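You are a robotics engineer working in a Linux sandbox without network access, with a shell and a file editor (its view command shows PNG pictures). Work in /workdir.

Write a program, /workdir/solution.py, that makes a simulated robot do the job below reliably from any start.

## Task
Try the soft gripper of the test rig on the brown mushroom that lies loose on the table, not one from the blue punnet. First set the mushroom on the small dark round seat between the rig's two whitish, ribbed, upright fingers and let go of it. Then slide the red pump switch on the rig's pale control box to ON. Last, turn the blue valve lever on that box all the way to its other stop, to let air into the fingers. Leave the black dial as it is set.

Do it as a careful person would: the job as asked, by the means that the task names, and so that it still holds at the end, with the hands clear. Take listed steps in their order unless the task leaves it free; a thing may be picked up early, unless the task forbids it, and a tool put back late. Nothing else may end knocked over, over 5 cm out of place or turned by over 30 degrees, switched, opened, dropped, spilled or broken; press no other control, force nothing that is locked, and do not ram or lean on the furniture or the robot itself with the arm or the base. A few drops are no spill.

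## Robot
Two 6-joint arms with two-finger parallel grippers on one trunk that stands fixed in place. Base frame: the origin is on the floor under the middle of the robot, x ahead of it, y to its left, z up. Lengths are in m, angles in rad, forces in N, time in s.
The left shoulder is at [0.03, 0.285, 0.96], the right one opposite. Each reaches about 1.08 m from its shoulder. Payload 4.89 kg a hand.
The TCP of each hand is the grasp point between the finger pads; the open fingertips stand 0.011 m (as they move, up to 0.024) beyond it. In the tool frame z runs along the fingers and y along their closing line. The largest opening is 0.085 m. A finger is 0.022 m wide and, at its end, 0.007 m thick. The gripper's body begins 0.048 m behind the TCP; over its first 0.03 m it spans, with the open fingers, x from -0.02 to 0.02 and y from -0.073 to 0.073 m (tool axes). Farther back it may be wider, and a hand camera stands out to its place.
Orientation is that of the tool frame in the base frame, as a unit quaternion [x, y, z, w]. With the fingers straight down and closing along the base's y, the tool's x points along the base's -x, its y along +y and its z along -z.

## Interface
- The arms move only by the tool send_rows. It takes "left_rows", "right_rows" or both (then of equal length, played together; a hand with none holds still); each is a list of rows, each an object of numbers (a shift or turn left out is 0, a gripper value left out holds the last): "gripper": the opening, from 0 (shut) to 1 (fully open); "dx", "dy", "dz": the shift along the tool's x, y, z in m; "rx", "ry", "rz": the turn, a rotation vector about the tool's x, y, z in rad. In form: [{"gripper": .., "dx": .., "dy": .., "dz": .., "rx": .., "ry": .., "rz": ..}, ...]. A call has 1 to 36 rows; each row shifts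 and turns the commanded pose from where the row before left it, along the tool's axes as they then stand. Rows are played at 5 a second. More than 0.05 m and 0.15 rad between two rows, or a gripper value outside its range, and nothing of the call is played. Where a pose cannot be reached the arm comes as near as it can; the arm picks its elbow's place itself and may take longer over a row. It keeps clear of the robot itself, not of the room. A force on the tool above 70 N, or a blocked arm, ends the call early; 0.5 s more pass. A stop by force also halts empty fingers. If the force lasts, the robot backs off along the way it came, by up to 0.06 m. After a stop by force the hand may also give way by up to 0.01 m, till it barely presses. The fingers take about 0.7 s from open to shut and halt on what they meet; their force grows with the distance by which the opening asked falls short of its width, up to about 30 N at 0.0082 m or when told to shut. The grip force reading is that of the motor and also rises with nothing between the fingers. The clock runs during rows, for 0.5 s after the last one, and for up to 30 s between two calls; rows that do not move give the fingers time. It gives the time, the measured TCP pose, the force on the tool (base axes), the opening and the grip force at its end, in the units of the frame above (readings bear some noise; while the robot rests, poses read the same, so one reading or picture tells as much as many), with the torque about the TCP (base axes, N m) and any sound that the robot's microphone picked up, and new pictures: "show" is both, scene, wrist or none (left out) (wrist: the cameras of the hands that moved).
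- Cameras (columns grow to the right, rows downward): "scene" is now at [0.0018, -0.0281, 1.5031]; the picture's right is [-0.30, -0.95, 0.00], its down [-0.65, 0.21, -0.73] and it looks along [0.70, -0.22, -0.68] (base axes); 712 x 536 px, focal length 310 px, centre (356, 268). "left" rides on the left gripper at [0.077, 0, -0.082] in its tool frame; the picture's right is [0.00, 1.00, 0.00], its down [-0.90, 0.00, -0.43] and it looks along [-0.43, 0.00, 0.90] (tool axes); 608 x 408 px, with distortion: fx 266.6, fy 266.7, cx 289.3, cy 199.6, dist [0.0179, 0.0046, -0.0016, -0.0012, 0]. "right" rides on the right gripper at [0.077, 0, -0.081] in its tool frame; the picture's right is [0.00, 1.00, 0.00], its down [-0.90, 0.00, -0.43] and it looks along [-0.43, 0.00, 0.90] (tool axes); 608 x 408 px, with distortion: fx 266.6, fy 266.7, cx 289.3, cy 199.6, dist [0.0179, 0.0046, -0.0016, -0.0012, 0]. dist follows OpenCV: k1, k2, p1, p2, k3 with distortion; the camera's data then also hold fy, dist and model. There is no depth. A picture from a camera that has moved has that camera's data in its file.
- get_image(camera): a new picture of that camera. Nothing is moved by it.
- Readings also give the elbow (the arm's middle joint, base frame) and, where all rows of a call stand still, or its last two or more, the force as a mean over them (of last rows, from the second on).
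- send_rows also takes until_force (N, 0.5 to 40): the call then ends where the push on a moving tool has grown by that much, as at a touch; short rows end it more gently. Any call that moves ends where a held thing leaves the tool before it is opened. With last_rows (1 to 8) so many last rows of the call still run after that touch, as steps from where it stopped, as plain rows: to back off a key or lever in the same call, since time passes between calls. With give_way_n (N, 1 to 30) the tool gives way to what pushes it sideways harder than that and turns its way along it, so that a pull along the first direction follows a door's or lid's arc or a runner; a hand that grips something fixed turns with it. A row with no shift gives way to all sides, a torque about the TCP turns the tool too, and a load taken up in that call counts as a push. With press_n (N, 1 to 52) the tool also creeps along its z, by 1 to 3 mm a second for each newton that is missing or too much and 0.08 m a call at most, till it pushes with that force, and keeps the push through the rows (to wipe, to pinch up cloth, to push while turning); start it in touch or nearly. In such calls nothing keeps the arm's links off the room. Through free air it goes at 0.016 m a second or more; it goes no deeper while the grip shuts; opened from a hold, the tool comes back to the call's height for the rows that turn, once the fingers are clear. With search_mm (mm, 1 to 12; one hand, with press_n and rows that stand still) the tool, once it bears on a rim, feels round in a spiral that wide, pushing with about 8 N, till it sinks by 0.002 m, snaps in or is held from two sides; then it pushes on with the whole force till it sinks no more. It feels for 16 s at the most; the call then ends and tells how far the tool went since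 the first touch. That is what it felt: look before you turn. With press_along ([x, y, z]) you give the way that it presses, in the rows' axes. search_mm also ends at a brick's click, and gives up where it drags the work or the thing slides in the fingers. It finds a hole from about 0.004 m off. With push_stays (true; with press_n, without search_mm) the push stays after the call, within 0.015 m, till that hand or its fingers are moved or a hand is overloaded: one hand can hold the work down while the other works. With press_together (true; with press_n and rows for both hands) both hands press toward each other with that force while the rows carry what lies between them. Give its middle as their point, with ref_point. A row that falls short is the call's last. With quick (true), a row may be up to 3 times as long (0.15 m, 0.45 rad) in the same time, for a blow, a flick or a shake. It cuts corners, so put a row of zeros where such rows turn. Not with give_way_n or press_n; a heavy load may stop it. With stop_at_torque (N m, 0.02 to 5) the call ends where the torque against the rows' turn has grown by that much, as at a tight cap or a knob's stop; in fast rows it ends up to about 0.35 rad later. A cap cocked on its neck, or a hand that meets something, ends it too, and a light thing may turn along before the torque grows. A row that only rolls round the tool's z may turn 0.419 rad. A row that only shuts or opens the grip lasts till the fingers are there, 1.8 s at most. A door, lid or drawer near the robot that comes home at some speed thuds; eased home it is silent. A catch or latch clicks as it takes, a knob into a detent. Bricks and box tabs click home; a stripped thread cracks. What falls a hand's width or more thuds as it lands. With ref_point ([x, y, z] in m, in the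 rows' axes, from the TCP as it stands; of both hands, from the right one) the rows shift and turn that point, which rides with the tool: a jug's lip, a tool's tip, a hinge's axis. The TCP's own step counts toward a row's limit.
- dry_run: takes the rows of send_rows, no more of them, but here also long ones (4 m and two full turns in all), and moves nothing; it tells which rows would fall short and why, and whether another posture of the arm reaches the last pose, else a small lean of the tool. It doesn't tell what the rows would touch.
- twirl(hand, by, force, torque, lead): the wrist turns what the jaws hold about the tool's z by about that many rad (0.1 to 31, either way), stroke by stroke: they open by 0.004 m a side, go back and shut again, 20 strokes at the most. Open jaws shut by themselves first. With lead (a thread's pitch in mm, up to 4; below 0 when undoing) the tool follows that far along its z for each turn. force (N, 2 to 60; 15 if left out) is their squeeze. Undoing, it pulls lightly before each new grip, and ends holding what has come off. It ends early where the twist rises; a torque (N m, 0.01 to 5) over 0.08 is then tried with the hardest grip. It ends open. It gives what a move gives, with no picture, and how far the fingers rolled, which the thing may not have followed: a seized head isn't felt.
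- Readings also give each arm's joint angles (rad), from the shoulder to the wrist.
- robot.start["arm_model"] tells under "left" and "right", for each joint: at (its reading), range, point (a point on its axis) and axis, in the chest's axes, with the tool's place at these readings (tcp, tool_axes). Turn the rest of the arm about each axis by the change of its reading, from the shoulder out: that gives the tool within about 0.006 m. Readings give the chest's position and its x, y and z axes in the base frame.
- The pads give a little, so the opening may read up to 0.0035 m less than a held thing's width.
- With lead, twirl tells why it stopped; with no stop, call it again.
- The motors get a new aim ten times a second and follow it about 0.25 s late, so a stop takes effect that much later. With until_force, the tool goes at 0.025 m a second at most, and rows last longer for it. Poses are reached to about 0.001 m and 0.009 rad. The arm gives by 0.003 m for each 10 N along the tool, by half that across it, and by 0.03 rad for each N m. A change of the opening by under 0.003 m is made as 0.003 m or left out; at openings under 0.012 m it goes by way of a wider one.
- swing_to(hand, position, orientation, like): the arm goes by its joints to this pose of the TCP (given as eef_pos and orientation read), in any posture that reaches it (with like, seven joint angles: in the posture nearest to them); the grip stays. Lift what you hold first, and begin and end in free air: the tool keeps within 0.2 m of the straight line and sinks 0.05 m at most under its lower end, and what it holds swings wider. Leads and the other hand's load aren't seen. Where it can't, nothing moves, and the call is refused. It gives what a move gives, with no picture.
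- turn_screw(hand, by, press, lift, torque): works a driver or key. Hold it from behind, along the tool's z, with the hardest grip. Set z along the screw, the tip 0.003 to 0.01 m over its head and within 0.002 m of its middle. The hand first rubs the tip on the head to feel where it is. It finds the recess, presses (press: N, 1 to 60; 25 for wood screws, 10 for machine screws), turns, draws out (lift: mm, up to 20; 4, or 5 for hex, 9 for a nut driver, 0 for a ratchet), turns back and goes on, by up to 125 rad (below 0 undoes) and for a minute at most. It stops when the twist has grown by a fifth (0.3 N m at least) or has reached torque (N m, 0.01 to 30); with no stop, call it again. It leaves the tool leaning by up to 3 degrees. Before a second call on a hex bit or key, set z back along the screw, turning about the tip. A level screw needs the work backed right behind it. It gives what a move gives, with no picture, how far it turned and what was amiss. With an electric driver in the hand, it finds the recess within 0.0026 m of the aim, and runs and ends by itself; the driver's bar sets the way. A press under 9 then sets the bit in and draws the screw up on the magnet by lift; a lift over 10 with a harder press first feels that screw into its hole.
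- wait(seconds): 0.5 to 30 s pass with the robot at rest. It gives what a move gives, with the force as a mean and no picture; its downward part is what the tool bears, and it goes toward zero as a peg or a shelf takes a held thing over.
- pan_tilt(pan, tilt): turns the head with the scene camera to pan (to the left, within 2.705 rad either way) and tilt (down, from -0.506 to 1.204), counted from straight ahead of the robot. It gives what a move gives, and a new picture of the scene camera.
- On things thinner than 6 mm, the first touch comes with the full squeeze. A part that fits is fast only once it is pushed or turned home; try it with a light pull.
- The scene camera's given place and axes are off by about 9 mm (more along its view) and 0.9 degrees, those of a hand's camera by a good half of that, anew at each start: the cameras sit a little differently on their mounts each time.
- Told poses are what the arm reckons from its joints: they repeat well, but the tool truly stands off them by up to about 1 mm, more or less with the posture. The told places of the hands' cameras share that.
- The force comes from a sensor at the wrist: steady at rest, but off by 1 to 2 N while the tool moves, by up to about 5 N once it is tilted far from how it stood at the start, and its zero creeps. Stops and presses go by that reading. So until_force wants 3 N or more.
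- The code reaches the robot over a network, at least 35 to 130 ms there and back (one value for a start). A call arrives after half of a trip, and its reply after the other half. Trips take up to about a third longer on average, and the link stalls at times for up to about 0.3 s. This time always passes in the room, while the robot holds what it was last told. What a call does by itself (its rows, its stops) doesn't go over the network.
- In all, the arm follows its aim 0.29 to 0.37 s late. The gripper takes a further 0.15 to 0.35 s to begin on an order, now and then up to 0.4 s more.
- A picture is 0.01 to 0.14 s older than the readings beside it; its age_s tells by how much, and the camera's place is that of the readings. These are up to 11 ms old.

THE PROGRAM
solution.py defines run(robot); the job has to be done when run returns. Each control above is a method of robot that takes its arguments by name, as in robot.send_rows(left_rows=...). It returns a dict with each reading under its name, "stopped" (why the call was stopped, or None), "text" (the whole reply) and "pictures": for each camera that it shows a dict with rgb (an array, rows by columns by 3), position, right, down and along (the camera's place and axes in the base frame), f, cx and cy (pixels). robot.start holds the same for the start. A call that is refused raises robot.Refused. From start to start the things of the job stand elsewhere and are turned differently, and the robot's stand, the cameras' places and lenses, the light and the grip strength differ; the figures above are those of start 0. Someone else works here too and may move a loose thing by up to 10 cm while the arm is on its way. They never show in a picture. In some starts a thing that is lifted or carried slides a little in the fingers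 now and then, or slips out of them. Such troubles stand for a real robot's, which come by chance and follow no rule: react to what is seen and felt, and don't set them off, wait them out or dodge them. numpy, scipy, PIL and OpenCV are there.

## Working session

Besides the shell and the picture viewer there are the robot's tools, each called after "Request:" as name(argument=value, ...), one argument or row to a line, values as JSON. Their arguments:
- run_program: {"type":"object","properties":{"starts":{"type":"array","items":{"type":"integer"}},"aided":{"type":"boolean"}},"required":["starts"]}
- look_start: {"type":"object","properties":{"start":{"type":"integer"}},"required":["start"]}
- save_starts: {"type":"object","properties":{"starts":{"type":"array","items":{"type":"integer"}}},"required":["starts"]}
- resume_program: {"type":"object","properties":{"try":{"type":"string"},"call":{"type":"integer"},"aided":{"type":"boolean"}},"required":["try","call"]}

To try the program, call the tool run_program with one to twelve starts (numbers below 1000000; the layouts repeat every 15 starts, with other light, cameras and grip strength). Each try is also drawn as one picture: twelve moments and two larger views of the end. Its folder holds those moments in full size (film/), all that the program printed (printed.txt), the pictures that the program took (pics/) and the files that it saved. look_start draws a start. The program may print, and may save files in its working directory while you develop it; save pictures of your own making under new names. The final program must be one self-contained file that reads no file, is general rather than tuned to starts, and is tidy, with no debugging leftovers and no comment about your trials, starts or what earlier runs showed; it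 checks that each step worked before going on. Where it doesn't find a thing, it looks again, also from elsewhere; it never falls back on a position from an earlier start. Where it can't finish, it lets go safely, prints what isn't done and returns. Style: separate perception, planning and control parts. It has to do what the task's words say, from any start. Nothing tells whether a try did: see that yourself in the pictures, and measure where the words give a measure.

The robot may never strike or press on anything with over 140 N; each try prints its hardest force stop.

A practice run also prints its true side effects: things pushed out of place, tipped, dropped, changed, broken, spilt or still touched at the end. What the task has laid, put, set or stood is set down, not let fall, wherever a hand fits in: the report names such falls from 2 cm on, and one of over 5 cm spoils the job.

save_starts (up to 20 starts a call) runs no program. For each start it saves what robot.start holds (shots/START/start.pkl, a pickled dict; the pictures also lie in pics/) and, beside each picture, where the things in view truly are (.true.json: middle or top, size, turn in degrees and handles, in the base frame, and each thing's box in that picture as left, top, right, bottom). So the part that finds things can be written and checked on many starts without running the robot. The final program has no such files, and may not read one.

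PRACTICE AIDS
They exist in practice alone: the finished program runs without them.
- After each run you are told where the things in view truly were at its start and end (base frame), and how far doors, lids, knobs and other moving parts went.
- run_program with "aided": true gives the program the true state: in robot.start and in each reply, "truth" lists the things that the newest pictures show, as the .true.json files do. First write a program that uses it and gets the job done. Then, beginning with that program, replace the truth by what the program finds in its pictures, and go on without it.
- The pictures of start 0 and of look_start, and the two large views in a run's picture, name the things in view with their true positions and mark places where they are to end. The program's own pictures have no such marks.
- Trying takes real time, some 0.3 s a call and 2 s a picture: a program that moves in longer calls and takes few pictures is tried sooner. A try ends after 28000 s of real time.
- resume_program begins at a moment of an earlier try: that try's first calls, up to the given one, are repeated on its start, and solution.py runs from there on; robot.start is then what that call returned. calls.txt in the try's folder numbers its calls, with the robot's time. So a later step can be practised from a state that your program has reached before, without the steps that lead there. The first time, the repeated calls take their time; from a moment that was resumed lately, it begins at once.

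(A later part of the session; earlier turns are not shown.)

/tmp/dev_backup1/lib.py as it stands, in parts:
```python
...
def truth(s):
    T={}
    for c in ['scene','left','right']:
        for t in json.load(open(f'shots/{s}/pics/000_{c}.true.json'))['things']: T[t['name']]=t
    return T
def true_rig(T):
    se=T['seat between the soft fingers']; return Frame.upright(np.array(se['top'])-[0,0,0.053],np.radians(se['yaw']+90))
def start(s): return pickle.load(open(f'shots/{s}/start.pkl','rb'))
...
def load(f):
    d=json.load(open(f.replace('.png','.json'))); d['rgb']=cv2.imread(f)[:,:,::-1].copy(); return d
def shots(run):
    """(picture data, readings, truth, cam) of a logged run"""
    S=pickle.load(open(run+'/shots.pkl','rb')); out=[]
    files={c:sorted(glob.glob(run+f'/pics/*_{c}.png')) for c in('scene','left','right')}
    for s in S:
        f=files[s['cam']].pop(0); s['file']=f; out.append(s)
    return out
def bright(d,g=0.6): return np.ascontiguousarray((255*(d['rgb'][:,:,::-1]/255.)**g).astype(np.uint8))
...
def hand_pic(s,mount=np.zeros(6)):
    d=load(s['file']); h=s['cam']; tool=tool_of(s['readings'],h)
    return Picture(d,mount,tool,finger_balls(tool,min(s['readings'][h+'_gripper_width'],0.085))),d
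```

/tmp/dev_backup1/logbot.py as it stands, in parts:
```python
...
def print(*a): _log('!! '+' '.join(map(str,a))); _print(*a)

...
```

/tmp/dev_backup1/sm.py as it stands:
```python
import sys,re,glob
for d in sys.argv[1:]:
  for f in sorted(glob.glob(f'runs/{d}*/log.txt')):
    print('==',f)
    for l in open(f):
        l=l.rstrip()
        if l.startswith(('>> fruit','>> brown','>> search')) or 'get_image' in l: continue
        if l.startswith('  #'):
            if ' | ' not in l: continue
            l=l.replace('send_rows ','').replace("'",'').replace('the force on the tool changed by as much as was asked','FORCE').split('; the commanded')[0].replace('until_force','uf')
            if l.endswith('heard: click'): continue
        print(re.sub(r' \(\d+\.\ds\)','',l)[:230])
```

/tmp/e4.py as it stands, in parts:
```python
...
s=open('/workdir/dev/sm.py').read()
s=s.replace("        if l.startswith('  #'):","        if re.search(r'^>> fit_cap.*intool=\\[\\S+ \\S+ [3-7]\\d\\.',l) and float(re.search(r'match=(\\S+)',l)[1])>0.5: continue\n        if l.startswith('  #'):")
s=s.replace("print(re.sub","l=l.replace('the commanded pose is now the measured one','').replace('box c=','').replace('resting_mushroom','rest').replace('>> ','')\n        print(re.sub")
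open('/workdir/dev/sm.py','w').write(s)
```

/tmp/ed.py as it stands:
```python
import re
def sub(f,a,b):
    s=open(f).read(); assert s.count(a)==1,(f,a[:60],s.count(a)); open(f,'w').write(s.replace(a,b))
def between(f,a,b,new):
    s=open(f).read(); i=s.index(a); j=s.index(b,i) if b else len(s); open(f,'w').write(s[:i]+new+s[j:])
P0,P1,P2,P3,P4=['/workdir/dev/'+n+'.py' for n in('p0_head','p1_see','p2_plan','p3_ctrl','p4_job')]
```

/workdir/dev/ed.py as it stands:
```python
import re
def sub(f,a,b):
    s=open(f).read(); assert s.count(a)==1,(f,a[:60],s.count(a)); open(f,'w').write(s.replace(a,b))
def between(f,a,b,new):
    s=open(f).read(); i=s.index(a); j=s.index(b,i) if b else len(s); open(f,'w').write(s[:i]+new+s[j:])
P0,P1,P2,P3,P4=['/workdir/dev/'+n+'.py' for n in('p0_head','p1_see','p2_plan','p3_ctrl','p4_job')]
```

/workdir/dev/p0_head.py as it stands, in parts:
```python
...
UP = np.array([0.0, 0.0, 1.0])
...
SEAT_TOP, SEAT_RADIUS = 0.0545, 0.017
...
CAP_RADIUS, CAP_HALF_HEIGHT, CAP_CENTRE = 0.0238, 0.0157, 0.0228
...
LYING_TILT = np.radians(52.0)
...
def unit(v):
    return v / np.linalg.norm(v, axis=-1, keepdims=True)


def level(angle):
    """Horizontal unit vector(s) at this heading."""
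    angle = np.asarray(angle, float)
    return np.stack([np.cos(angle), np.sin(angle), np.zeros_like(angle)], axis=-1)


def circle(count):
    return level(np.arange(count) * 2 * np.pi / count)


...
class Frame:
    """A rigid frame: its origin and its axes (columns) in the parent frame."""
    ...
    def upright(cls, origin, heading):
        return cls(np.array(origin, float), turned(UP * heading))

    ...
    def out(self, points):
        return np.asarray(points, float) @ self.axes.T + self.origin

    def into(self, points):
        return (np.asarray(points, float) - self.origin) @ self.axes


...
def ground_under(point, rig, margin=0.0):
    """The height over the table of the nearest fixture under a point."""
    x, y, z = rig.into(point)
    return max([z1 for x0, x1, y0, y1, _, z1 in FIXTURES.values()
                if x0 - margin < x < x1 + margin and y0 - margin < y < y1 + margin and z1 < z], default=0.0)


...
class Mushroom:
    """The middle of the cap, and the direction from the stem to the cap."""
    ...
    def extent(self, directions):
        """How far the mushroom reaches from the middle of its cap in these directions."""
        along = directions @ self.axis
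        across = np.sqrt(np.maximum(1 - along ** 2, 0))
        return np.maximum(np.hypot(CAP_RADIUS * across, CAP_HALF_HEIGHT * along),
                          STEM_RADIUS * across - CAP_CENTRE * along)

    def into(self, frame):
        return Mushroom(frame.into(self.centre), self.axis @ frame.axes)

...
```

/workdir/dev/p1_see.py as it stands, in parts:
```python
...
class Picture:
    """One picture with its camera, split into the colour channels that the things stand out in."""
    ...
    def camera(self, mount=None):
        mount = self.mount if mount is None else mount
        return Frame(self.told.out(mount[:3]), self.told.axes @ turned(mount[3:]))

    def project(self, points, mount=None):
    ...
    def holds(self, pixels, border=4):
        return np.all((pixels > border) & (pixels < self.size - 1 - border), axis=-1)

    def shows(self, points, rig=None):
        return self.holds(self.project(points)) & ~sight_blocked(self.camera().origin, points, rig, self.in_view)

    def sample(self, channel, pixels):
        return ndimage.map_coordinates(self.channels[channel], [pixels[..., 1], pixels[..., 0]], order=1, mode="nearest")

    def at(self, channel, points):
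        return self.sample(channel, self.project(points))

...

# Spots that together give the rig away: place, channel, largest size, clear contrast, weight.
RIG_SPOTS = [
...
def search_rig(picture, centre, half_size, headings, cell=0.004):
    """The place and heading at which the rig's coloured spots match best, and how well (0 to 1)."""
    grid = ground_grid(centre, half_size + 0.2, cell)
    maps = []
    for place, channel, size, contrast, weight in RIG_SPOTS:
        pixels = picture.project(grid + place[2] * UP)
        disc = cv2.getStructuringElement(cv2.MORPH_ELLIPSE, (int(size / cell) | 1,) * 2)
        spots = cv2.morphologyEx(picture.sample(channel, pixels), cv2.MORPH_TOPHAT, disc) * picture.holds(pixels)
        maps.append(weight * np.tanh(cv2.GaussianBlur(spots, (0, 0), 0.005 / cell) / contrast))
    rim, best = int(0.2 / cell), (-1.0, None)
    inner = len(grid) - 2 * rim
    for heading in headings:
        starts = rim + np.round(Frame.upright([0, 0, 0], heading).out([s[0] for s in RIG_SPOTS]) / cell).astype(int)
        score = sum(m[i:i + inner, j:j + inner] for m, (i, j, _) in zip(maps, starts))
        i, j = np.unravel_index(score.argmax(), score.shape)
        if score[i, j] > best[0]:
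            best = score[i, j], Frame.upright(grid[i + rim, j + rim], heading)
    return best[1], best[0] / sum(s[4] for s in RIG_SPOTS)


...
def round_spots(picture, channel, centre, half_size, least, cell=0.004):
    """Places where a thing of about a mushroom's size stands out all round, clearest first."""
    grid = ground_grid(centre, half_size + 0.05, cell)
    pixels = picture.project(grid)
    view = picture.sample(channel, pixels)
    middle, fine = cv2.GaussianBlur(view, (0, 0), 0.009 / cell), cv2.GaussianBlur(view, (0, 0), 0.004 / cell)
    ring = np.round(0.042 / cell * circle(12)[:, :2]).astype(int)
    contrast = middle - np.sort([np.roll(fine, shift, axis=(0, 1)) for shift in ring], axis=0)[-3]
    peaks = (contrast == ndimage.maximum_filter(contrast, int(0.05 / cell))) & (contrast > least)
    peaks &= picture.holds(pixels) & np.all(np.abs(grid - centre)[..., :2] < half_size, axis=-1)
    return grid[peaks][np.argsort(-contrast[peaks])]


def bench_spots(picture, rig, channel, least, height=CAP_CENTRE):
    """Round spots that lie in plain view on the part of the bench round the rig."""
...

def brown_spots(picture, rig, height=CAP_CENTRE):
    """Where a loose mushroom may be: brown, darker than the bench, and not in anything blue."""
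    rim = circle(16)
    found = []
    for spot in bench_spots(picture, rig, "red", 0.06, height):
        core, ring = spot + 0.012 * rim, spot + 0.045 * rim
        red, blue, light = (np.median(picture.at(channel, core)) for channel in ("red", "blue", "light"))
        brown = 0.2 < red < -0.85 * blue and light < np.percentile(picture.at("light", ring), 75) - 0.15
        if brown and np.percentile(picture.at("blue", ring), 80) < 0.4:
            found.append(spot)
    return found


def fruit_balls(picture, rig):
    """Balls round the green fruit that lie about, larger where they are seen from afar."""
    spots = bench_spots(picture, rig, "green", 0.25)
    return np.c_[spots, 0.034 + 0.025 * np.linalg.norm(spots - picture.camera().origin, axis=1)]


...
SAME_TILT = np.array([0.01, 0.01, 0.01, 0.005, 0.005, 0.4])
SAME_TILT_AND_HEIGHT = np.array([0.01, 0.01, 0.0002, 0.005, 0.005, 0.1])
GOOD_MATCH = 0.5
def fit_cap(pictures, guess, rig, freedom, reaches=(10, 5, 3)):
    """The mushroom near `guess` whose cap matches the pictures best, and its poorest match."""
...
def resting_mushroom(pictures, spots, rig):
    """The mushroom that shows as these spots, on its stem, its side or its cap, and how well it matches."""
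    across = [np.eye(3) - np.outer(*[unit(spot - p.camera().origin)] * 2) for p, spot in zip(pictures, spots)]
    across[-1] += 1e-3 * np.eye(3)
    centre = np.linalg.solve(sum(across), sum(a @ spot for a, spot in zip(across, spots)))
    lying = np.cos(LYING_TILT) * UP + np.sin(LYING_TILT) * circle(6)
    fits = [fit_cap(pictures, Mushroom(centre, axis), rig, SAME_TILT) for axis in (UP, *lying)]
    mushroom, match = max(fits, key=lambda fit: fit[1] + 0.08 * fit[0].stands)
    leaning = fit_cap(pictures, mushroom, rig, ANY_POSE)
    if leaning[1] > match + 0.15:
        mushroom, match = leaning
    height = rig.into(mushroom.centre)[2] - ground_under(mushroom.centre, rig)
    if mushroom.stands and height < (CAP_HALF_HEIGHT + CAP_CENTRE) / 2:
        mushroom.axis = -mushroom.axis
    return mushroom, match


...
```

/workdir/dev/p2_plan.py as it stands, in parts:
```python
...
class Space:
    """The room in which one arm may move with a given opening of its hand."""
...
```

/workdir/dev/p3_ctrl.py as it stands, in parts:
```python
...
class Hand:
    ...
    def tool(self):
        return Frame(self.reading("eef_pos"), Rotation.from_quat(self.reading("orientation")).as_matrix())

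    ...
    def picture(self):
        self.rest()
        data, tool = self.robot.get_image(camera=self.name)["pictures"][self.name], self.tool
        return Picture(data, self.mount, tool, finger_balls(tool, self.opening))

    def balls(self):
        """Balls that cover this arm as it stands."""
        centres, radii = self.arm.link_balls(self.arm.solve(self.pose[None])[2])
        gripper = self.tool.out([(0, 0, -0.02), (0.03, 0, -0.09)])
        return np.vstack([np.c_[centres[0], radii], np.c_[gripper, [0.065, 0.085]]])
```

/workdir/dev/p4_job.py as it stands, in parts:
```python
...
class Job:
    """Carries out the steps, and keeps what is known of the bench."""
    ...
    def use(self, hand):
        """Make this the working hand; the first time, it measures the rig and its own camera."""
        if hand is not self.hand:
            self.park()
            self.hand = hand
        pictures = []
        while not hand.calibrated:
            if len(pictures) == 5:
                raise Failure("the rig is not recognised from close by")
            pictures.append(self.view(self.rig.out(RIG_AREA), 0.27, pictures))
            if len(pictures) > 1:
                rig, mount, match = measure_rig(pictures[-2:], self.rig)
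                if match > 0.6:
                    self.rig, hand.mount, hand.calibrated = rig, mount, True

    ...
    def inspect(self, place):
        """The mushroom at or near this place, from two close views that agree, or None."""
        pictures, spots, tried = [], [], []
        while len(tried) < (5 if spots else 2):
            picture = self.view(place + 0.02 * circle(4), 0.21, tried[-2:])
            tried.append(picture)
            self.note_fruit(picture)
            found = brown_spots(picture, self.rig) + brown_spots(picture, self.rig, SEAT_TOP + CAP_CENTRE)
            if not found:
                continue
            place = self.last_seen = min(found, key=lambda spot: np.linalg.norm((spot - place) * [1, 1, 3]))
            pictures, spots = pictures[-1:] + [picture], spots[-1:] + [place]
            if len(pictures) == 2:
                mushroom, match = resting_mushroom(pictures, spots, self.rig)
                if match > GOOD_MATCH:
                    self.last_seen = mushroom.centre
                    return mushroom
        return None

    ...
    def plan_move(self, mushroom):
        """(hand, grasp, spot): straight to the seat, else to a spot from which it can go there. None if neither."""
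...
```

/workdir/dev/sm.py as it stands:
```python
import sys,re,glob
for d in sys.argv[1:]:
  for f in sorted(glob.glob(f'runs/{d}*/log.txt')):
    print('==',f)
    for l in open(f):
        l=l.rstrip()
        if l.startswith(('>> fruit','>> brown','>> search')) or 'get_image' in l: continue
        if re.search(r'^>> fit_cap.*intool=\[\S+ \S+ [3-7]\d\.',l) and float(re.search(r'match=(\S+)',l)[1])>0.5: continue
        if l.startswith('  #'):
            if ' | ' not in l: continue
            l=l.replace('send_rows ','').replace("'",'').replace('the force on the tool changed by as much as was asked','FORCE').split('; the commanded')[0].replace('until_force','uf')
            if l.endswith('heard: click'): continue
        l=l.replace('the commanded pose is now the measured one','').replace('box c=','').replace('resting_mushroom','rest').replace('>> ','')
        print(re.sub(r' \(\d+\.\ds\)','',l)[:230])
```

```bash
cd /workdir; for r in 7 4 12 14; do grep -B2 "no longer" runs/010_start$r/log.txt | grep fit_cap | cut -c1-170; done; python3 dev/sm.py 010_start5 | grep -v "^!! Looking again: the left\|read_\|uf: [57]" | cut -c1-150; grep -h measure_rig runs/010*/log.txt | sed 's/.*err//' | cut -c1-100
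```

```text
>> fit_cap box c=[0.5256 0.1356 0.8186] tilt=0 az=80 match=0.00 intool=[0.2 -0.3 63.8] true c=[0.58, 0.098, 0.818] tilt=51 (0.0s)
>> fit_cap box c=[0.896  0.068  0.8182] tilt=0 az=-104 match=0.00 intool=[6.2 -0.0 64.4] true c=[0.953, 0.015, 0.819] tilt=0 (0.0s)
>> fit_cap box c=[0.5169 0.2793 0.8195] tilt=0 az=176 match=0.00 intool=[-0.1 0.7 63.8] true c=[0.557, 0.315, 0.819] tilt=0 (0.0s)
>> fit_cap box c=[0.3413 0.1237 0.8198] tilt=0 az=26 match=0.05 intool=[5.3 4.5 63.8] true c=[0.324, 0.027, 0.818] tilt=53 (0.0s)
== runs/010_start5/log.txt
measure_rig [ 0.6759 -0.1785  0.8024] -44.60 err [0.9 1.5 2.4] 0.40 mount [-0.7 3.3 1.1 1.3 3.1 1.1] match 0.85
rest [0.8058 0.3695 0.8198] tilt=0 az=-52 match=0.86 intool=[33.0 -3.2 123.9] true c=[0.806, 0.368, 0.819] tilt=0
fit_cap [0.8059 0.3689 0.8204] tilt=0 az=-87 match=0.71 intool=[0.2 0.1 3.6] true c=[0.806, 0.368, 0.819] tilt=0
fit_cap [0.8051 0.3691 0.8209] tilt=6 az=-45 match=0.85 intool=[0.6 0.4 3.5] true c=[0.806, 0.368, 0.819] tilt=0
  #32 {left_rows: 35} t=67.6 p=[0.6422, -0.1436, 0.8971] F=[0.1, -0.3, -0.5] w=0.0431 g=0.1 | stopped in row 32 (left hand): the held thing left the t
fit_cap [ 0.6393 -0.1515  0.8855] tilt=4 az=-144 match=0.15 intool=[7.4 -4.2 8.0] true c=[0.615, -0.079, 0.818] tilt=52
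rest [ 0.6158 -0.0792  0.8195] tilt=52 az=61 match=0.95 intool=[43.1 17.5 180.9] true c=[0.615, -0.08, 0.818] tilt=52
fit_cap [ 0.6158 -0.0792  0.8195] tilt=52 az=61 match=0.00 intool=[11.6 -4.4 72.1] true c=[0.647, -0.004, 0.818] tilt=53
!! Looking again: the mushroom is no longer where it was.
rest [ 0.6491 -0.0016  0.8203] tilt=25 az=21 match=0.84 intool=[30.7 -0.8 125.3] true c=[0.647, -0.004, 0.818] tilt=53
fit_cap [ 0.6476 -0.0031  0.8203] tilt=25 az=7 match=0.46 intool=[-4.7 -0.8 64.1] true c=[0.647, -0.004, 0.818] tilt=53
fit_cap [ 0.6491 -0.0023  0.8203] tilt=25 az=10 match=0.37 intool=[-4.5 0.6 33.6] true c=[0.647, -0.004, 0.818] tilt=53
fit_cap [ 0.6481 -0.0029  0.8202] tilt=25 az=7 match=0.27 intool=[0.7 -0.5 4.2] true c=[0.647, -0.004, 0.818] tilt=53
!! Looking again: the mushroom is no longer where it was.
rest [ 0.6473 -0.0035  0.82  ] tilt=52 az=27 match=0.87 intool=[34.0 -0.9 126.0] true c=[0.647, -0.004, 0.818] tilt=53
fit_cap [ 0.6475 -0.0032  0.8201] tilt=51 az=24 match=0.67 intool=[0.4 -0.3 7.3] true c=[0.647, -0.004, 0.818] tilt=53
fit_cap [ 0.6473 -0.0024  0.8155] tilt=40 az=26 match=0.87 intool=[-2.0 0.5 10.9] true c=[0.646, -0.004, 0.818] tilt=53
  #89 {left_rows: 20} t=166.6 p=[0.6723, -0.1739, 0.9039] F=[0.4, -1.3, 0.0] w=0.0431 g=0.0 | stopped in row 20 (left hand): the held thing left the t
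fit_cap [ 0.6729 -0.1657  0.9008] tilt=10 az=66 match=0.12 intool=[5.9 -5.9 -2.6] true c=[0.683, -0.102, 0.827] tilt=165
rest [ 0.6781 -0.1033  0.7988] tilt=180 az=-126 match=0.61 intool=[19.4 -44.8 197.6] true c=[0.683, -0.102, 0.827] tilt=165
!! Looking again: no hand can take the mushroom where it lies.
rest [ 0.6849 -0.0998  0.8296] tilt=180 az=-58 match=0.71 intool=[43.7 -10.8 115.0] true c=[0.683, -0.102, 0.827] tilt=165
fit_cap [ 0.6847 -0.0982  0.8296] tilt=179 az=-48 match=0.55 intool=[0.4 -0.5 14.1] true c=[0.683, -0.102, 0.827] tilt=165
fit_cap [ 0.6853 -0.1026  0.8255] tilt=169 az=-23 match=0.70 intool=[-3.2 -0.0 19.2] true c=[0.684, -0.102, 0.827] tilt=165
  #123 {left_rows: 25} t=248.7 p=[0.6256, -0.1251, 0.8859] F=[0.9, -1.0, -0.7] w=0.0431 g=0.1 | stopped in row 21 (left hand): the held thing left the
fit_cap [ 0.6092 -0.1227  0.8679] tilt=173 az=-158 match=0.36 intool=[-7.6 -14.7 22.4] true c=[0.612, -0.113, 0.819] tilt=176
rest [ 0.6139 -0.112   0.8217] tilt=180 az=170 match=0.79 intool=[36.4 11.5 130.6] true c=[0.612, -0.113, 0.819] tilt=176
fit_cap [ 0.6115 -0.1112  0.8216] tilt=180 az=-131 match=0.73 intool=[0.1 -0.3 8.4] true c=[0.612, -0.113, 0.819] tilt=176
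fit_cap [ 0.6129 -0.1124  0.8189] tilt=174 az=-68 match=0.75 intool=[-1.9 -0.0 11.8] true c=[0.612, -0.113, 0.819] tilt=176
  #154 {left_rows: 27} t=302.3 p=[0.6051, -0.1093, 0.8429] F=[1.0, -1.1, 0.0] w=0.0431 g=0.0 | stopped in row 18 (left hand): the held thing left the 
fit_cap [ 0.6138 -0.1001  0.8452] tilt=149 az=9 match=0.48 intool=[13.6 4.3 0.9] true c=[0.604, -0.111, 0.819] tilt=176
rest [ 0.605  -0.1097  0.8208] tilt=180 az=-103 match=0.85 intool=[28.7 -13.2 132.1] true c=[0.604, -0.111, 0.819] tilt=176
fit_cap [ 0.6045 -0.1095  0.8207] tilt=180 az=-140 match=0.71 intool=[0.3 -0.5 10.0] true c=[0.604, -0.111, 0.819] tilt=176
fit_cap [ 0.6064 -0.1106  0.8176] tilt=176 az=0 match=0.75 intool=[-2.0 0.6 13.5] true c=[0.605, -0.11, 0.819] tilt=176
  #182 {left_rows: 26} t=342.4 p=[0.6005, -0.1115, 0.8437] F=[0.3, -0.6, 0.2] w=0.0429 g=0.8 | stopped in row 11 (left hand): the held thing left the 
fit_cap [ 0.6033 -0.1017  0.8395] tilt=154 az=-159 match=0.58 intool=[9.2 0.7 7.8] true c=[0.601, -0.111, 0.819] tilt=176
rest [ 0.6017 -0.1098  0.82  ] tilt=180 az=166 match=0.79 intool=[32.2 16.5 132.1] true c=[0.601, -0.111, 0.819] tilt=176
fit_cap [ 0.6012 -0.1098  0.8204] tilt=180 az=131 match=0.75 intool=[-0.7 0.1 8.8] true c=[0.601, -0.111, 0.819] tilt=176
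  #205 {left_rows: 3} t=379.8 p=[0.6004, -0.1092, 0.825] F=[1.0, -0.7, 0.4] w=0.0513 g=1.8 | stopped in row 3 (left hand): the held thing left the too
fit_cap [ 0.6031 -0.1115  0.8166] tilt=174 az=-10 match=0.76 intool=[-3.7 0.8 12.3] true c=[0.601, -0.111, 0.819] tilt=175
fit_cap [ 0.6719 -0.182   0.8838] tilt=166 az=-120 match=0.71 intool=[-7.1 -0.4 17.3] true c=[0.675, -0.18, 0.891] tilt=175
  #214 {left_rows: 22, uf: 3} t=400.6 p=[0.6757, -0.1777, 0.8794] F=[0.7, -1.4, 0.7] w=0.0449 g=2.8 | stopped in row 22 (left hand): FORCE
rest [ 0.6772 -0.1781  0.8736] tilt=180 az=162 match=0.84 intool=[36.0 -8.2 132.8] true c=[0.677, -0.18, 0.873] tilt=169
measure_rig [ 0.6747 -0.1811  0.8023] -44.68 err [-0.3 -1.1 2.3] 0.32 mount [3.6 -0.9 10.3 14.0 -5.4 -1.0] match 0.88
fit_cap [ 0.6767 -0.1778  0.8659] tilt=0 az=162 match=0.66 intool=[32.8 -0.6 122.6] true c=[0.677, -0.18, 0.873] tilt=169
!! Done: the mushroom is on the seat, the pump is on and the valve is open.
 [1.2 -0.8 2.1] -0.06 mount [2.9 -1.4 -7.4 -3.6 -7.1 -0.3] match 0.92 (2.6s)
 [0.8 0.5 0.8] -0.18 mount [-0.8 0.5 8.0 -8.2 -2.7 5.3] match 0.89 (3.7s)
 [0.2 -0.5 1.4] -0.10 mount [3.0 3.4 -3.2 2.5 0.8 4.8] match 0.92 (6.1s)
 [0.0 -0.7 0.1] 0.25 mount [4.2 4.6 -6.9 -1.3 -6.5 1.6] match 0.90 (3.4s)
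 [0.9 1.5 2.4] 0.40 mount [-0.7 3.3 1.1 1.3 3.1 1.1] match 0.85 (5.5s)
 [-0.3 -1.1 2.3] 0.32 mount [3.6 -0.9 10.3 14.0 -5.4 -1.0] match 0.88 (2.5s)
 [0.3 -0.5 0.5] -0.24 mount [4.8 -1.4 -2.8 -3.7 0.8 5.7] match 0.87 (3.5s)
 [-0.1 0.6 0.7] -0.10 mount [-0.1 3.0 -7.8 -2.6 1.7 4.6] match 0.91 (6.3s)
```

```bash
cd /workdir; cat > dev/t14.py <<'E'
exec(open('dev/lib.py').read())
import re
def cases(pats):
  for run in sum([sorted(glob.glob('runs/'+a+'*')) for a in pats],[]):
    S=shots(run); L=open(run+'/log.txt').read().split('\n'); mounts={}; n=0
    for l in L:
        m=re.match(r'  #(\d+)',l)
        if m: n=int(m[1])
        P=[s for s in S if s['n']<=n][-2:]
        if 'measure_rig' in l:
            mounts[P[-1]['cam']]=np.array(re.search(r'mount \[(.*?)\]',l)[1].split(),float)/1000
            m=re.search(r'measure_rig \[(.*?)\] (\S+)',l); rig=Frame.upright(np.array(m[1].split(),float),np.radians(float(m[2])))
        if 'resting_mushroom' in l: yield run,P,mounts[P[-1]['cam']],rig
if __name__=='__main__':
  k=0;bad=0
  for run,P,mount,rig in cases(sys.argv[1:]):
    pics=[hand_pic(s,mount)[0] for s in P]; t=P[-1]['truth']['brown mushroom']; c=np.array(t['centre'])
    F=[brown_spots(p,rig)+brown_spots(p,rig,SEAT_TOP+CAP_CENTRE) for p in pics]
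    if not all(F): print(run,P[0]['file'],'no spot'); continue
    spots=[min(f,key=lambda s:np.linalg.norm((s-c)*[1,1,3])) for f in F]
    m,match=resting_mushroom(pics,spots,rig); tilt=np.degrees(np.arccos(m.axis[2])); err=(m.centre-0.0038*m.axis-c)*1000; k+=1
    if abs(tilt-t['tilt'])>17 or np.abs(err).max()>3.5 or match<0.75:
        print(P[0]['file'][5:],P[1]['file'][-12:],err.round(1),round(tilt),t['tilt'],round(match,2),((np.array(spots)-c)*1000).round().tolist())
  print(k,'cases')
E
python3 dev/t14.py 008 009 010
```

```text
runs/008_start7 runs/008_start7/pics/057_left.png no spot
runs/008_start7 runs/008_start7/pics/104_left.png no spot
runs/008_start7 runs/008_start7/pics/183_left.png no spot
runs/009_start7 runs/009_start7/pics/106_left.png no spot
010_start5/pics/065_left.png 068_left.png [2.1 2.4 2.3] 25 53 0.84 [[5.0, 3.0, 7.0], [9.0, 7.0, 7.0]]
010_start5/pics/128_left.png 131_left.png [1.9 2.4 2.7] 180 165 0.73 [[13.0, -11.0, -2.0], [13.0, -3.0, -2.0]]
runs/010_start5 runs/010_start5/pics/162_left.png no spot
52 cases
```

```bash
cd /workdir; cat > /tmp/d.py <<'E'
__name__='x'
exec(open('dev/t14.py').read())
tiles=[]
for run,P,mount,rig in cases(['008_start7','009_start7','010_start5']):
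    t=P[-1]['truth']['brown mushroom']; c=np.array(t['centre'])
    for s in P:
        p,d=hand_pic(s,mount); f=brown_spots(p,rig)+brown_spots(p,rig,SEAT_TOP+CAP_CENTRE)
        if f and not any(k in s['file'] for k in('5/pics/065','5/pics/068','5/pics/122','5/pics/125','5/pics/128')): continue
        h=CAP_CENTRE+(SEAT_TOP if c[2]>0.85 else 0)
        r=round_spots(p,'red',rig.out([-0.1,0.35,h]),0.72,0.06); b=bench_spots(p,rig,'red',0.06,h)
        near=lambda r: round(np.linalg.norm(p.project(r)-p.project(c),axis=1).min()) if len(r) else None
        core,ring=c+0.012*circle(16),c+0.045*circle(16)
        print(s['file'][5:],rig.into(c).round(3),len(f),near(r),near(b),[round(float(np.median(p.at(ch,core))),2) for ch in('red','blue','light')],np.percentile(p.at('light',ring),75).round(2),p.shows(c[None],rig))
        u,v=p.project(c).astype(int); im=cv2.copyMakeBorder(bright(d,0.8),70,70,70,70,0)[v:v+140,u:u+140]; tiles.append(cv2.resize(im,(210,210)))
while len(tiles)%5: tiles.append(tiles[0]*0)
cv2.imwrite('/tmp/v.png',np.vstack([np.hstack(tiles[i:i+5]) for i in range(0,len(tiles),5)]))
E
python3 /tmp/d.py; grep -B12 "no hand can" runs/010_start5/log.txt | grep "brown_spots\|rest"
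```

```text
008_start7/pics/057_left.png [-0.111  0.084  0.018] 0 16 16 [0.13, -0.38, 4.72] 4.86 [ True]
008_start7/pics/104_left.png [-0.    -0.004  0.073] 0 21 21 [0.15, -0.4, 4.45] 5.17 [ True]
008_start7/pics/183_left.png [-0.002 -0.002  0.073] 0 5 5 [0.13, -0.38, 4.34] 5.15 [ True]
009_start7/pics/106_left.png [-0.039 -0.094  0.03 ] 0 4 4 [0.1, -0.34, 4.62] 5.06 [ True]
010_start5/pics/065_left.png [-0.143  0.104  0.016] 1 14 14 [0.35, -0.65, 4.12] 5.04 [ True]
010_start5/pics/068_left.png [-0.143  0.104  0.016] 2 9 9 [0.35, -0.65, 4.16] 5.13 [ True]
010_start5/pics/128_left.png [-0.049  0.059  0.025] 1 25 25 [0.14, -0.41, 4.78] 4.8 [ True]
010_start5/pics/162_left.png [-0.091  0.002  0.017] 0 24 24 [0.17, -0.45, 4.71] 4.83 [ True]
>> brown_spots [[0.688, -0.105, 0.825]] (0.1s)
>> brown_spots [[0.692, -0.121, 0.88]] (0.1s)
>> brown_spots [[0.692, -0.093, 0.825]] (0.1s)
>> brown_spots [[0.692, -0.085, 0.88]] (0.1s)
>> resting_mushroom box c=[ 0.6781 -0.1033  0.7988] tilt=180 az=-126 match=0.61 intool=[19.4 -44.8 197.6] true c=[0.683, -0.102, 0.827] tilt=165 (0.5s)
```

View /tmp/v.png

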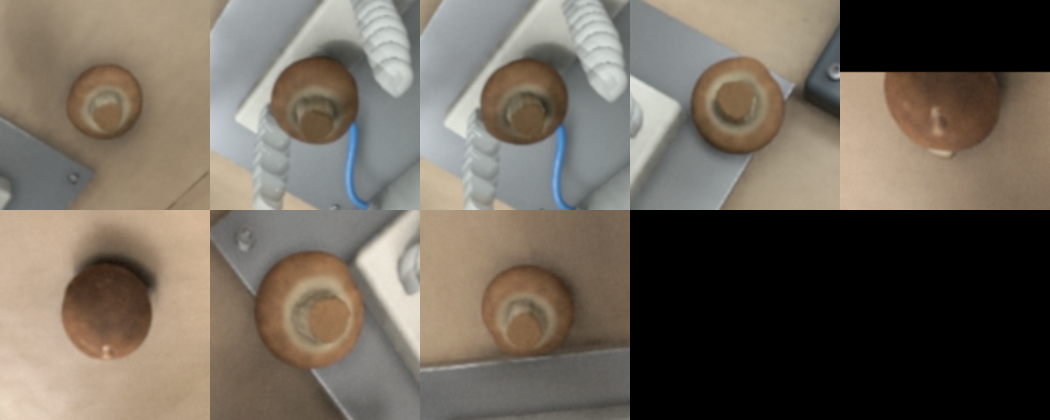

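```bash
cd /workdir; cat > /tmp/e7.py <<'E'
exec(open('/workdir/dev/ed.py').read())
sub(P1,'''        disc = cv2.getStructuringElement(cv2.MORPH_ELLIPSE, (int(size / cell) | 1,) * 2)
        spots = cv2.morphologyEx(picture.sample(channel, pixels), cv2.MORPH_TOPHAT, disc) * picture.holds(pixels)
        maps.append(weight * np.tanh(cv2.GaussianBlur(spots, (0, 0), 0.005 / cell) / contrast))
''','''        spots = cv2.morphologyEx(picture.sample(channel, pixels), cv2.MORPH_TOPHAT, disc(size / cell))
        maps.append(weight * np.tanh(cv2.GaussianBlur(spots * picture.holds(pixels), (0, 0), 0.005 / cell) / contrast))
''')
sub(P1,'''# Spots that together''','''def disc(diameter):
    return cv2.getStructuringElement(cv2.MORPH_ELLIPSE, (int(diameter) | 1,) * 2)


# Spots that together''')
sub(P1,'''    middle, fine = cv2.GaussianBlur(view, (0, 0), 0.009 / cell), cv2.GaussianBlur(view, (0, 0), 0.004 / cell)
''','''    fine, cap = cv2.GaussianBlur(view, (0, 0), 0.004 / cell), disc(1.8 * CAP_RADIUS / cell)
    middle = cv2.filter2D(fine, -1, cap / cap.sum())
''')
between(P1,'def brown_spots','def fruit_balls','''def brown_spots(picture, rig, height=CAP_CENTRE):
    """Where a loose mushroom may be: brown, no lighter than the bench, and not in anything blue."""
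    rim = circle(16)
    found = []
    for spot in bench_spots(picture, rig, "red", 0.04, height):
        inside, ring = np.vstack([spot + radius * rim for radius in (0.006, 0.012, 0.018)]), spot + 0.045 * rim
        skin = inside[np.argsort(-picture.at("red", inside))[:len(rim)]]
        red, blue, light = (np.median(picture.at(channel, skin)) for channel in ("red", "blue", "light"))
        brown = 0.2 < red < -0.85 * blue and light < np.percentile(picture.at("light", ring), 75) - 0.05
        if brown and np.percentile(picture.at("blue", ring), 80) < 0.4:
            found.append(spot)
    return found


''')
sub(P1,'''    lying = np.cos(LYING_TILT)''','''    centre = fit_cap(pictures, Mushroom(centre, UP), rig, SAME_TILT, (20, 12))[0].centre
    lying = np.cos(LYING_TILT)''')
sub(P4,'''            pictures, spots = pictures[-1:]''','''            if not picture.holds(picture.project(place + 0.03 * circle(8))).all():
                continue
            pictures, spots = pictures[-1:]''')
sub(P4,'''        pictures, spots, tried = [], [], []
        while len(tried) < (5 if spots else 2):''','''        pictures, spots, tried, tries = [], [], [], 2
        while len(tried) < tries:''')
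sub(P4,'''            place = self.last_seen = min(''','''            tries = 6
            place = self.last_seen = min(''')
sub(P4,'if match > GOOD_MATCH:\n                    self.last','if match > 0.6:\n                    self.last')
E
python3 /tmp/e7.py; python3 dev/t14.py 008 009 010; cat dev/t11.py; cat > dev/t15.py <<'E'
exec(open('dev/lib.py').read())
import re
# all pictures: missed / false brown spots
miss=tot=0
for run in sum([sorted(glob.glob('runs/'+a+'*')) for a in sys.argv[1:]],[]):
    rig=true_rig(truth(int(run.split('start')[1])%15))
    for s in shots(run)[3:]:
        if s['cam']=='scene': p=Picture(load(s['file']))
        else:
            p=hand_pic(s)[0]
            if p.tool.origin[2]<0.925: continue
        c=np.array(s['truth']['brown mushroom']['centre']); f=brown_spots(p,rig)+(brown_spots(p,rig,SEAT_TOP+CAP_CENTRE) if s['cam']!='scene' else [])
        eye=p.camera().origin; d=[np.linalg.norm(np.cross(unit(x-eye),c-eye)) for x in f]
        vis=p.shows(c+0.02*circle(6),rig).all(); tot+=vis
        if vis and min(d+[1])>0.04: print('MISS',s['file'])
        for x,e in zip(f,d):
            if e>0.05: print('false',s['file'][5:],rig.into(x).round(2))
print(tot)
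E
python3 dev/t15.py 008 009 010
```

```text
runs/010_start5 runs/010_start5/pics/065_left.png no spot
010_start5/pics/128_left.png 131_left.png [1.6 2.7 3.1] 180 165 0.73 [[13.0, -7.0, -2.0], [13.0, -7.0, -2.0]]
56 cases
exec(open('dev/lib.py').read())
for s in range(20):
    st=start(s); T=truth(s)
    class R: start=st
    H=[Hand(R,n,dict(st)) for n in('left','right')]
    pic=Picture(st['pictures']['scene'],in_view=np.vstack([h.balls() for h in H]))
    rig,sc=search_rig(pic,np.array([0.6,0,0.8]),0.75,np.radians(np.arange(0,360,3)))
    print(s,[(b-T['brown mushroom']['centre'])[:2].round(3).tolist() for b in brown_spots(pic,rig)],rig.into(fruit_balls(pic,rig)[:,:3])[:,:2].round(2).tolist())
S=shots('runs/003_start1'); rig=true_rig(truth(1)); m=np.array([-0.0048,-0.0008,-0.0105,-0.005,-0.0055,0.008])
P={int(s['file'][-12:-9]):hand_pic(s,m)[0] for s in S if s['cam']=='left' and int(s['file'][-12:-9])<22}
for a,b in ((11,11),(16,18),(18,21)):
    sp=[brown_spots(P[k],rig) for k in (a,b)]; print(np.round(sp[0],3),np.round(sp[1],3))
    if all(sp): t=time.time(); r=resting_mushroom([P[a],P[b]],[x[0] for x in sp],rig); print(r,r[0].centre-0.0055*r[0].axis,time.time()-t)
false 008_start10/pics/008_left.png [0.27 0.17 0.02]
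false 008_start10/pics/060_left.png [0.25 0.49 0.08]
false 008_start3/pics/004_scene.png [0.26 0.19 0.02]
false 008_start3/pics/009_left.png [0.27 0.12 0.08]
false 008_start3/pics/137_left.png [0.28 0.19 0.02]
false 008_start3/pics/137_left.png [0.19 0.16 0.08]
MISS runs/008_start7/pics/207_scene.png
MISS runs/008_start7/pics/208_scene.png
false 008_start7/pics/222_right.png [0.28 0.16 0.02]
false 008_start7/pics/222_right.png [0.22 0.14 0.08]
false 008_start7/pics/222_right.png [0.17 0.14 0.08]
false 009_start2/pics/012_left.png [0.25 0.17 0.02]
false 009_start2/pics/071_left.png [0.27 0.14 0.08]
false 009_start8/pics/008_right.png [0.2  0.14 0.08]
false 009_start8/pics/084_right.png [0.16 0.14 0.08]
false 009_start8/pics/120_right.png [0.23 0.14 0.08]
false 010_start11/pics/058_left.png [0.27 0.16 0.02]
false 010_start11/pics/058_left.png [0.18 0.13 0.08]
false 010_start12/pics/012_left.png [0.22 0.14 0.08]
false 010_start12/pics/020_left.png [0.17 0.6  0.08]
false 010_start12/pics/083_left.png [0.25 0.14 0.08]
false 010_start14/pics/012_left.png [-0.07  0.34  0.02]
false 010_start14/pics/012_left.png [-0.07  0.28  0.08]
false 010_start14/pics/067_left.png [0.28 0.18 0.02]
false 010_start14/pics/071_left.png [0.13 0.12 0.08]
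false 010_start4/pics/008_right.png [0.2  0.14 0.08]
false 010_start4/pics/082_right.png [0.02 0.19 0.02]
false 010_start4/pics/082_right.png [0.07 0.16 0.08]
false 010_start5/pics/051_left.png [0.22 0.14 0.08]
false 010_start5/pics/055_left.png [0.19 0.15 0.08]
MISS runs/010_start5/pics/290_right.png
false 010_start9/pics/004_scene.png [-0.09  0.92  0.02]
false 010_start9/pics/058_left.png [0.27 0.17 0.02]
false 010_start9/pics/058_left.png [0.19 0.15 0.08]
174
```

```bash
cd /workdir; cat > /tmp/f.py <<'E'
exec(open('dev/lib.py').read())
rows=[]; rim=circle(16)
for run in sum([sorted(glob.glob('runs/'+a+'*')) for a in ('008','009','010')],[]):
    rig=true_rig(truth(int(run.split('start')[1])%15))
    for s in shots(run)[3:]:
        if s['cam']=='scene': p=Picture(load(s['file']))
        else:
            p=hand_pic(s)[0]
            if p.tool.origin[2]<0.925: continue
        t=s['truth']['brown mushroom']; c=np.array(t['centre']); eye=p.camera().origin
        for h in (CAP_CENTRE,)+((SEAT_TOP+CAP_CENTRE,) if s['cam']!='scene' else ()):
          for spot in bench_spots(p,rig,'red',0.03,h):
            e=np.linalg.norm(np.cross(unit(spot-eye),c-eye))
            if e<0.04 and abs(spot[2]-c[2])>0.03: continue
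            inside, ring = np.vstack([spot + radius * rim for radius in (0.006, 0.012, 0.018)]), spot + 0.045 * rim
            skin = inside[np.argsort(-p.at("red", inside))[:16]]
            red, blue, light = (np.median(p.at(ch, skin)) for ch in ("red", "blue", "light"))
            if e>0.04 and not 0.17<red<-0.85*blue: continue
            m=fit_cap([p],Mushroom(spot,UP),rig,SAME_TILT_AND_HEIGHT,(12,6,3))[1]
            rows.append((s['cam']=='scene',e<0.04,t['tilt']>120,red,red/-blue,light-np.percentile(p.at('light',ring),75),red-np.percentile(p.at('red',ring),90),red-p.at('red',ring).max(),m,np.linalg.norm(spot-eye)))
R=np.array(rows); np.save('/tmp/R.npy',R)
for sc in(1,0):
  for name,k in(('true',(R[:,1]==1)&(R[:,2]==0)),('inv',(R[:,1]==1)&(R[:,2]==1)),('false',R[:,1]==0)):
    X=R[k&(R[:,0]==sc)][:,3:]; print(sc,name,len(X))
    if len(X): print(np.percentile(X,[0,5,50,95,100],axis=0).round(2).T.tolist())
E
python3 /tmp/f.py
```

```text
1 true 16
[[0.31, 0.34, 0.41, 0.43, 0.43], [0.48, 0.48, 0.52, 0.55, 0.56], [-0.97, -0.85, -0.66, -0.58, -0.51], [0.16, 0.16, 0.19, 0.21, 0.21], [0.15, 0.15, 0.18, 0.2, 0.2], [0.62, 0.66, 0.98, 0.99, 0.99], [0.76, 0.78, 0.89, 1.2, 1.21]]
1 inv 1
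[[0.33, 0.33, 0.33, 0.33, 0.33], [0.5, 0.5, 0.5, 0.5, 0.5], [-0.49, -0.49, -0.49, -0.49, -0.49], [0.14, 0.14, 0.14, 0.14, 0.14], [0.12, 0.12, 0.12, 0.12, 0.12], [0.97, 0.97, 0.97, 0.97, 0.97], [0.96, 0.96, 0.96, 0.96, 0.96]]
1 false 26
[[0.17, 0.17, 0.19, 0.21, 0.23], [0.34, 0.34, 0.42, 0.48, 0.48], [-0.79, -0.46, -0.32, 0.09, 0.17], [-0.01, -0.01, 0.02, 0.05, 0.05], [-0.05, -0.04, -0.01, 0.01, 0.03], [0.21, 0.24, 0.36, 0.52, 0.52], [0.74, 0.85, 0.94, 1.23, 1.24]]
0 true 106
[[0.24, 0.3, 0.36, 0.41, 0.46], [0.48, 0.49, 0.52, 0.55, 0.57], [-1.58, -1.36, -0.91, -0.61, -0.53], [0.12, 0.17, 0.2, 0.34, 0.36], [0.01, 0.15, 0.19, 0.33, 0.35], [0.15, 0.28, 0.87, 0.97, 0.98], [0.2, 0.21, 0.21, 0.48, 0.63]]
0 inv 59
[[0.19, 0.25, 0.28, 0.35, 0.36], [0.41, 0.42, 0.45, 0.48, 0.48], [-1.59, -1.3, -0.77, -0.49, -0.42], [0.13, 0.15, 0.2, 0.33, 0.34], [0.12, 0.14, 0.19, 0.31, 0.32], [0.44, 0.56, 0.88, 0.97, 0.98], [0.16, 0.16, 0.21, 0.32, 0.36]]
0 false 159
[[0.17, 0.17, 0.2, 0.25, 0.3], [0.35, 0.37, 0.42, 0.5, 0.57], [-1.15, -0.78, -0.35, 0.62, 0.79], [-0.01, -0.0, 0.03, 0.08, 0.18], [-1.01, -0.08, 0.0, 0.05, 0.17], [0.0, 0.06, 0.25, 0.45, 0.6], [0.19, 0.23, 0.36, 0.53, 0.67]]
```

```bash
cd /workdir; cat > /tmp/e8.py <<'E'
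exec(open('/workdir/dev/ed.py').read())
between(P1,'def brown_spots','def fruit_balls','''def brown_spots(picture, rig, height=CAP_CENTRE):
    """Where a loose mushroom may be: brown, redder and darker than what is round it, and not in anything blue."""
    rim, channels = circle(16), ("red", "blue", "light")
    found = []
    for spot in bench_spots(picture, rig, "red", 0.04, height):
        inside = np.vstack([spot + radius * rim for radius in (0.006, 0.012, 0.018)])
        skin = inside[np.argsort(-picture.at("red", inside))[:len(rim)]]
        red, blue, light = (np.median(picture.at(channel, skin)) for channel in channels)
        around = {channel: np.percentile(picture.at(channel, spot + 0.045 * rim), 85) for channel in channels}
        brown = 0.18 < red < -0.85 * blue
        if brown and red > around["red"] + 0.095 and light < around["light"] - 0.25 and around["blue"] < 0.4:
            found.append(spot)
    return found


''')
E
python3 /tmp/e8.py; python3 dev/t15.py 008 009 010; head -n 8 dev/t11.py > /tmp/g.py; python3 /tmp/g.py; python3 dev/t14.py 010_start5
```

```text
false 008_start10/pics/060_left.png [0.25 0.49 0.08]
MISS runs/008_start7/pics/207_scene.png
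MISS runs/008_start7/pics/208_scene.png
false 008_start7/pics/222_right.png [0.22 0.14 0.08]
false 008_start7/pics/222_right.png [0.17 0.14 0.08]
false 010_start12/pics/020_left.png [0.17 0.6  0.08]
false 010_start4/pics/020_right.png [-0.3   0.06  0.08]
174
0 [[-0.014, 0.028], [0.314, -0.752]] [[-0.18, 0.45], [-0.17, 0.42]]
1 [[0.003, 0.012]] [[-0.21, 0.47]]
2 [[-0.013, 0.006]] [[-0.18, 0.29]]
3 [[-0.016, 0.012]] []
4 [[0.016, 0.003]] [[-0.19, 0.33]]
5 [[-0.011, 0.007]] [[-0.15, 0.42]]
6 [[0.008, -0.004]] [[-0.19, 0.35], [-0.18, 0.33]]
7 [[-0.009, -0.014]] [[-0.09, 0.48]]
8 [[0.004, -0.01]] [[-0.17, 0.73], [-0.16, 0.7]]
9 [[0.006, -0.018]] [[-0.18, 0.5]]
10 [[-0.008, -0.009]] [[-0.15, 0.68]]
11 [[-0.001, -0.006]] [[-0.18, 0.37]]
12 [[0.008, -0.001]] [[-0.16, 0.66]]
13 [[-0.025, -0.008]] [[-0.19, 0.62], [-0.17, 0.59]]
14 [[-0.009, -0.017]] [[-0.15, 0.47]]
15 [[0.13, -0.684], [0.37, -0.768], [0.17, -0.7], [0.27, -0.756]] [[-0.17, 0.44], [-0.16, 0.41]]
16 [[-0.017, 0.02]] [[-0.21, 0.47]]
17 [[-0.013, 0.002]] [[-0.18, 0.29]]
18 [[0.02, 0.003]] [[-0.21, 0.62], [-0.19, 0.64]]
19 [[-0.028, 0.019], [0.104, -0.641], [0.312, -0.705]] [[-0.18, 0.3]]
runs/010_start5 runs/010_start5/pics/065_left.png no spot
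010_start5/pics/128_left.png 131_left.png [1.6 2.7 3.1] 180 165 0.73 [[13.0, -7.0, -2.0], [13.0, -7.0, -2.0]]
9 cases
```

```bash
cd /workdir; cat > /tmp/g.py <<'E'
exec(open('dev/lib.py').read())
s=15
st=start(s); T=truth(s); rig=true_rig(T); p=Picture(st['pictures']['scene']); c=np.array(T['brown mushroom']['centre']); rim=circle(16)
im=bright(st['pictures']['scene'],0.8)
for spot in bench_spots(p,rig,'red',0.04):
    inside = np.vstack([spot + radius * rim for radius in (0.006, 0.012, 0.018)]); skin = inside[np.argsort(-p.at("red", inside))[:16]]
    print((spot-c).round(2),rig.into(spot).round(2),[(round(float(np.median(p.at(ch,skin))),2),round(float(np.percentile(p.at(ch,spot+0.045*rim),85)),2)) for ch in('red','blue','light')],round(fit_cap([p],Mushroom(spot,UP),rig,SAME_TILT_AND_HEIGHT,(12,6,3))[1],2))
    cv2.circle(im,tuple(p.project(spot).astype(int)),14,(0,255,0),1)
cv2.imwrite('/tmp/v.png',im)
E
python3 /tmp/g.py
```

```text
[-0.01  0.02  0.  ] [-0.18  0.07  0.02] [(0.37, 0.18), (-0.71, -0.32), (4.13, 5.13)] 0.72
[ 0.37 -0.77  0.  ] [0.11 0.9  0.02] [(0.52, 0.2), (-0.82, -0.17), (3.04, 5.47)] 0.36
[ 0.13 -0.68  0.  ] [0.22 0.66 0.02] [(0.28, 0.1), (-0.57, -0.24), (3.67, 5.49)] 0.45
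[ 0.17 -0.7   0.  ] [0.21 0.7  0.02] [(0.31, 0.14), (-0.54, -0.2), (3.53, 5.49)] 0.54
[ 0.27 -0.76  0.  ] [0.18 0.82 0.02] [(0.38, 0.19), (-0.61, -0.23), (3.16, 5.43)] 0.59
[-0.41 -0.19  0.  ] [ 0.25 -0.07  0.02] [(0.16, 0.12), (-0.37, 0.05), (3.6, 4.54)] 0.31
[-0.57 -0.01  0.  ] [ 0.25 -0.3   0.02] [(0.15, 0.02), (-0.36, -0.0), (4.74, 5.0)] 0.45
[ 0.35 -0.82  0.  ] [0.16 0.92 0.02] [(0.44, 0.23), (-0.65, -0.18), (2.79, 3.97)] 0.36
```

View /tmp/v.png

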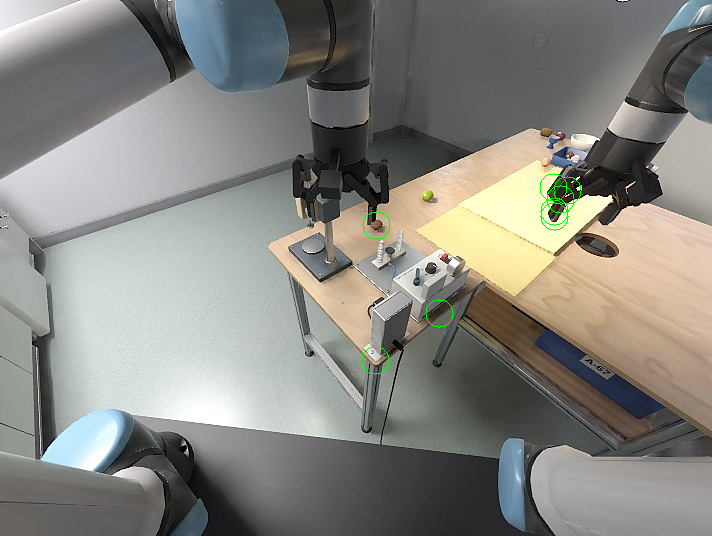

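```bash
cd /workdir; cat > /tmp/e9.py <<'E'
exec(open('/workdir/dev/ed.py').read())
sub(P1,'''        around = {channel: np.percentile(picture.at(channel, spot + 0.045 * rim), 85) for channel in channels}
''','''        ring = picture.project(spot + 0.045 * rim)
        ring = ring[picture.holds(ring)] if picture.holds(ring).any() else ring
        around = {channel: np.percentile(picture.sample(channel, ring), 85) for channel in channels}
''')
sub(P3,'[0.065, 0.085]','[0.08, 0.095]')
E
python3 /tmp/e9.py
cat > dev/t16.py <<'E'
exec(open('dev/lib.py').read())
class R: pass
rng=np.random.default_rng(1)
for s in map(int,sys.argv[1:]):
    T=truth(s); rig=true_rig(T); r=R(); r.start=start(s); job=Job(r); job.rig=rig
    job.space=lambda hand,opening,avoid=False,**o: Space(hand.arm,rig,job.fruit,opening,**o)
    for xy in [(-0.045,0),(-0.045,0.04),(-0.045,-0.04),(-0.055,-0.083),(0,0.094),(0,-0.094),(0.046,0.015),(0.093,0.02),(0.07,0.07),(-0.1,-0.083),(-0.18,-0.083),(-0.08,0),(-0.03,-0.14),(0.03,0.14)]:
        o=f'{s} {xy}'
        for k in range(4):
            ax=[UP,-UP][k] if k<2 else np.cos(LYING_TILT)*UP+np.sin(LYING_TILT)*level(rng.uniform(0,7))
            m=Mushroom(rig.out([*xy,0.02]),ax); m.centre[2]=0.8+m.extent(-UP)+ground_under(m.centre,rig)
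            t=time.time(); mv=job.plan_move(m)
            o+=f" | {'UILL'[k]} "+((('seat' if mv[2][2]>0.83 else 'relay')) if mv else 'NONE')+f' {time.time()-t:.0f}s'
        print(o,flush=True)
E
(OMP_NUM_THREADS=1 timeout 560 python3 dev/t16.py 7 > /tmp/o0 2>&1 &  OMP_NUM_THREADS=1 timeout 560 python3 dev/t16.py 0 > /tmp/o1 2>&1; wait); cat /tmp/o0 /tmp/o1
```

```text
7 (-0.045, 0) | U seat 2s | I seat 2s | L seat 1s | L relay 33s
7 (-0.045, 0.04) | U seat 2s | I seat 2s | L relay 35s | L relay 31s
7 (-0.045, -0.04) | U seat 2s | I seat 2s | L seat 1s | L seat 1s
7 (-0.055, -0.083) | U seat 2s | I seat 2s | L relay 28s | L relay 4s
7 (0, 0.094) | U seat 2s | I seat 3s | L NONE 176s | L seat 1s
0 (-0.045, 0) | U seat 2s | I seat 2s | L relay 22s | L relay 2s
0 (-0.045, 0.04) | U seat 2s | I seat 2s | L relay 2s | L relay 2s
0 (-0.045, -0.04) | U seat 2s | I seat 2s | L NONE 40s | L relay 20s
0 (-0.055, -0.083) | U seat 2s | I seat 2s | L relay 31s | L relay 22s
0 (0, 0.094) | U seat 2s | I seat 2s | L relay 21s | L relay 2s
0 (0, -0.094) | U NONE 95s | I NONE 96s | L NONE 56s | L NONE 52s
```

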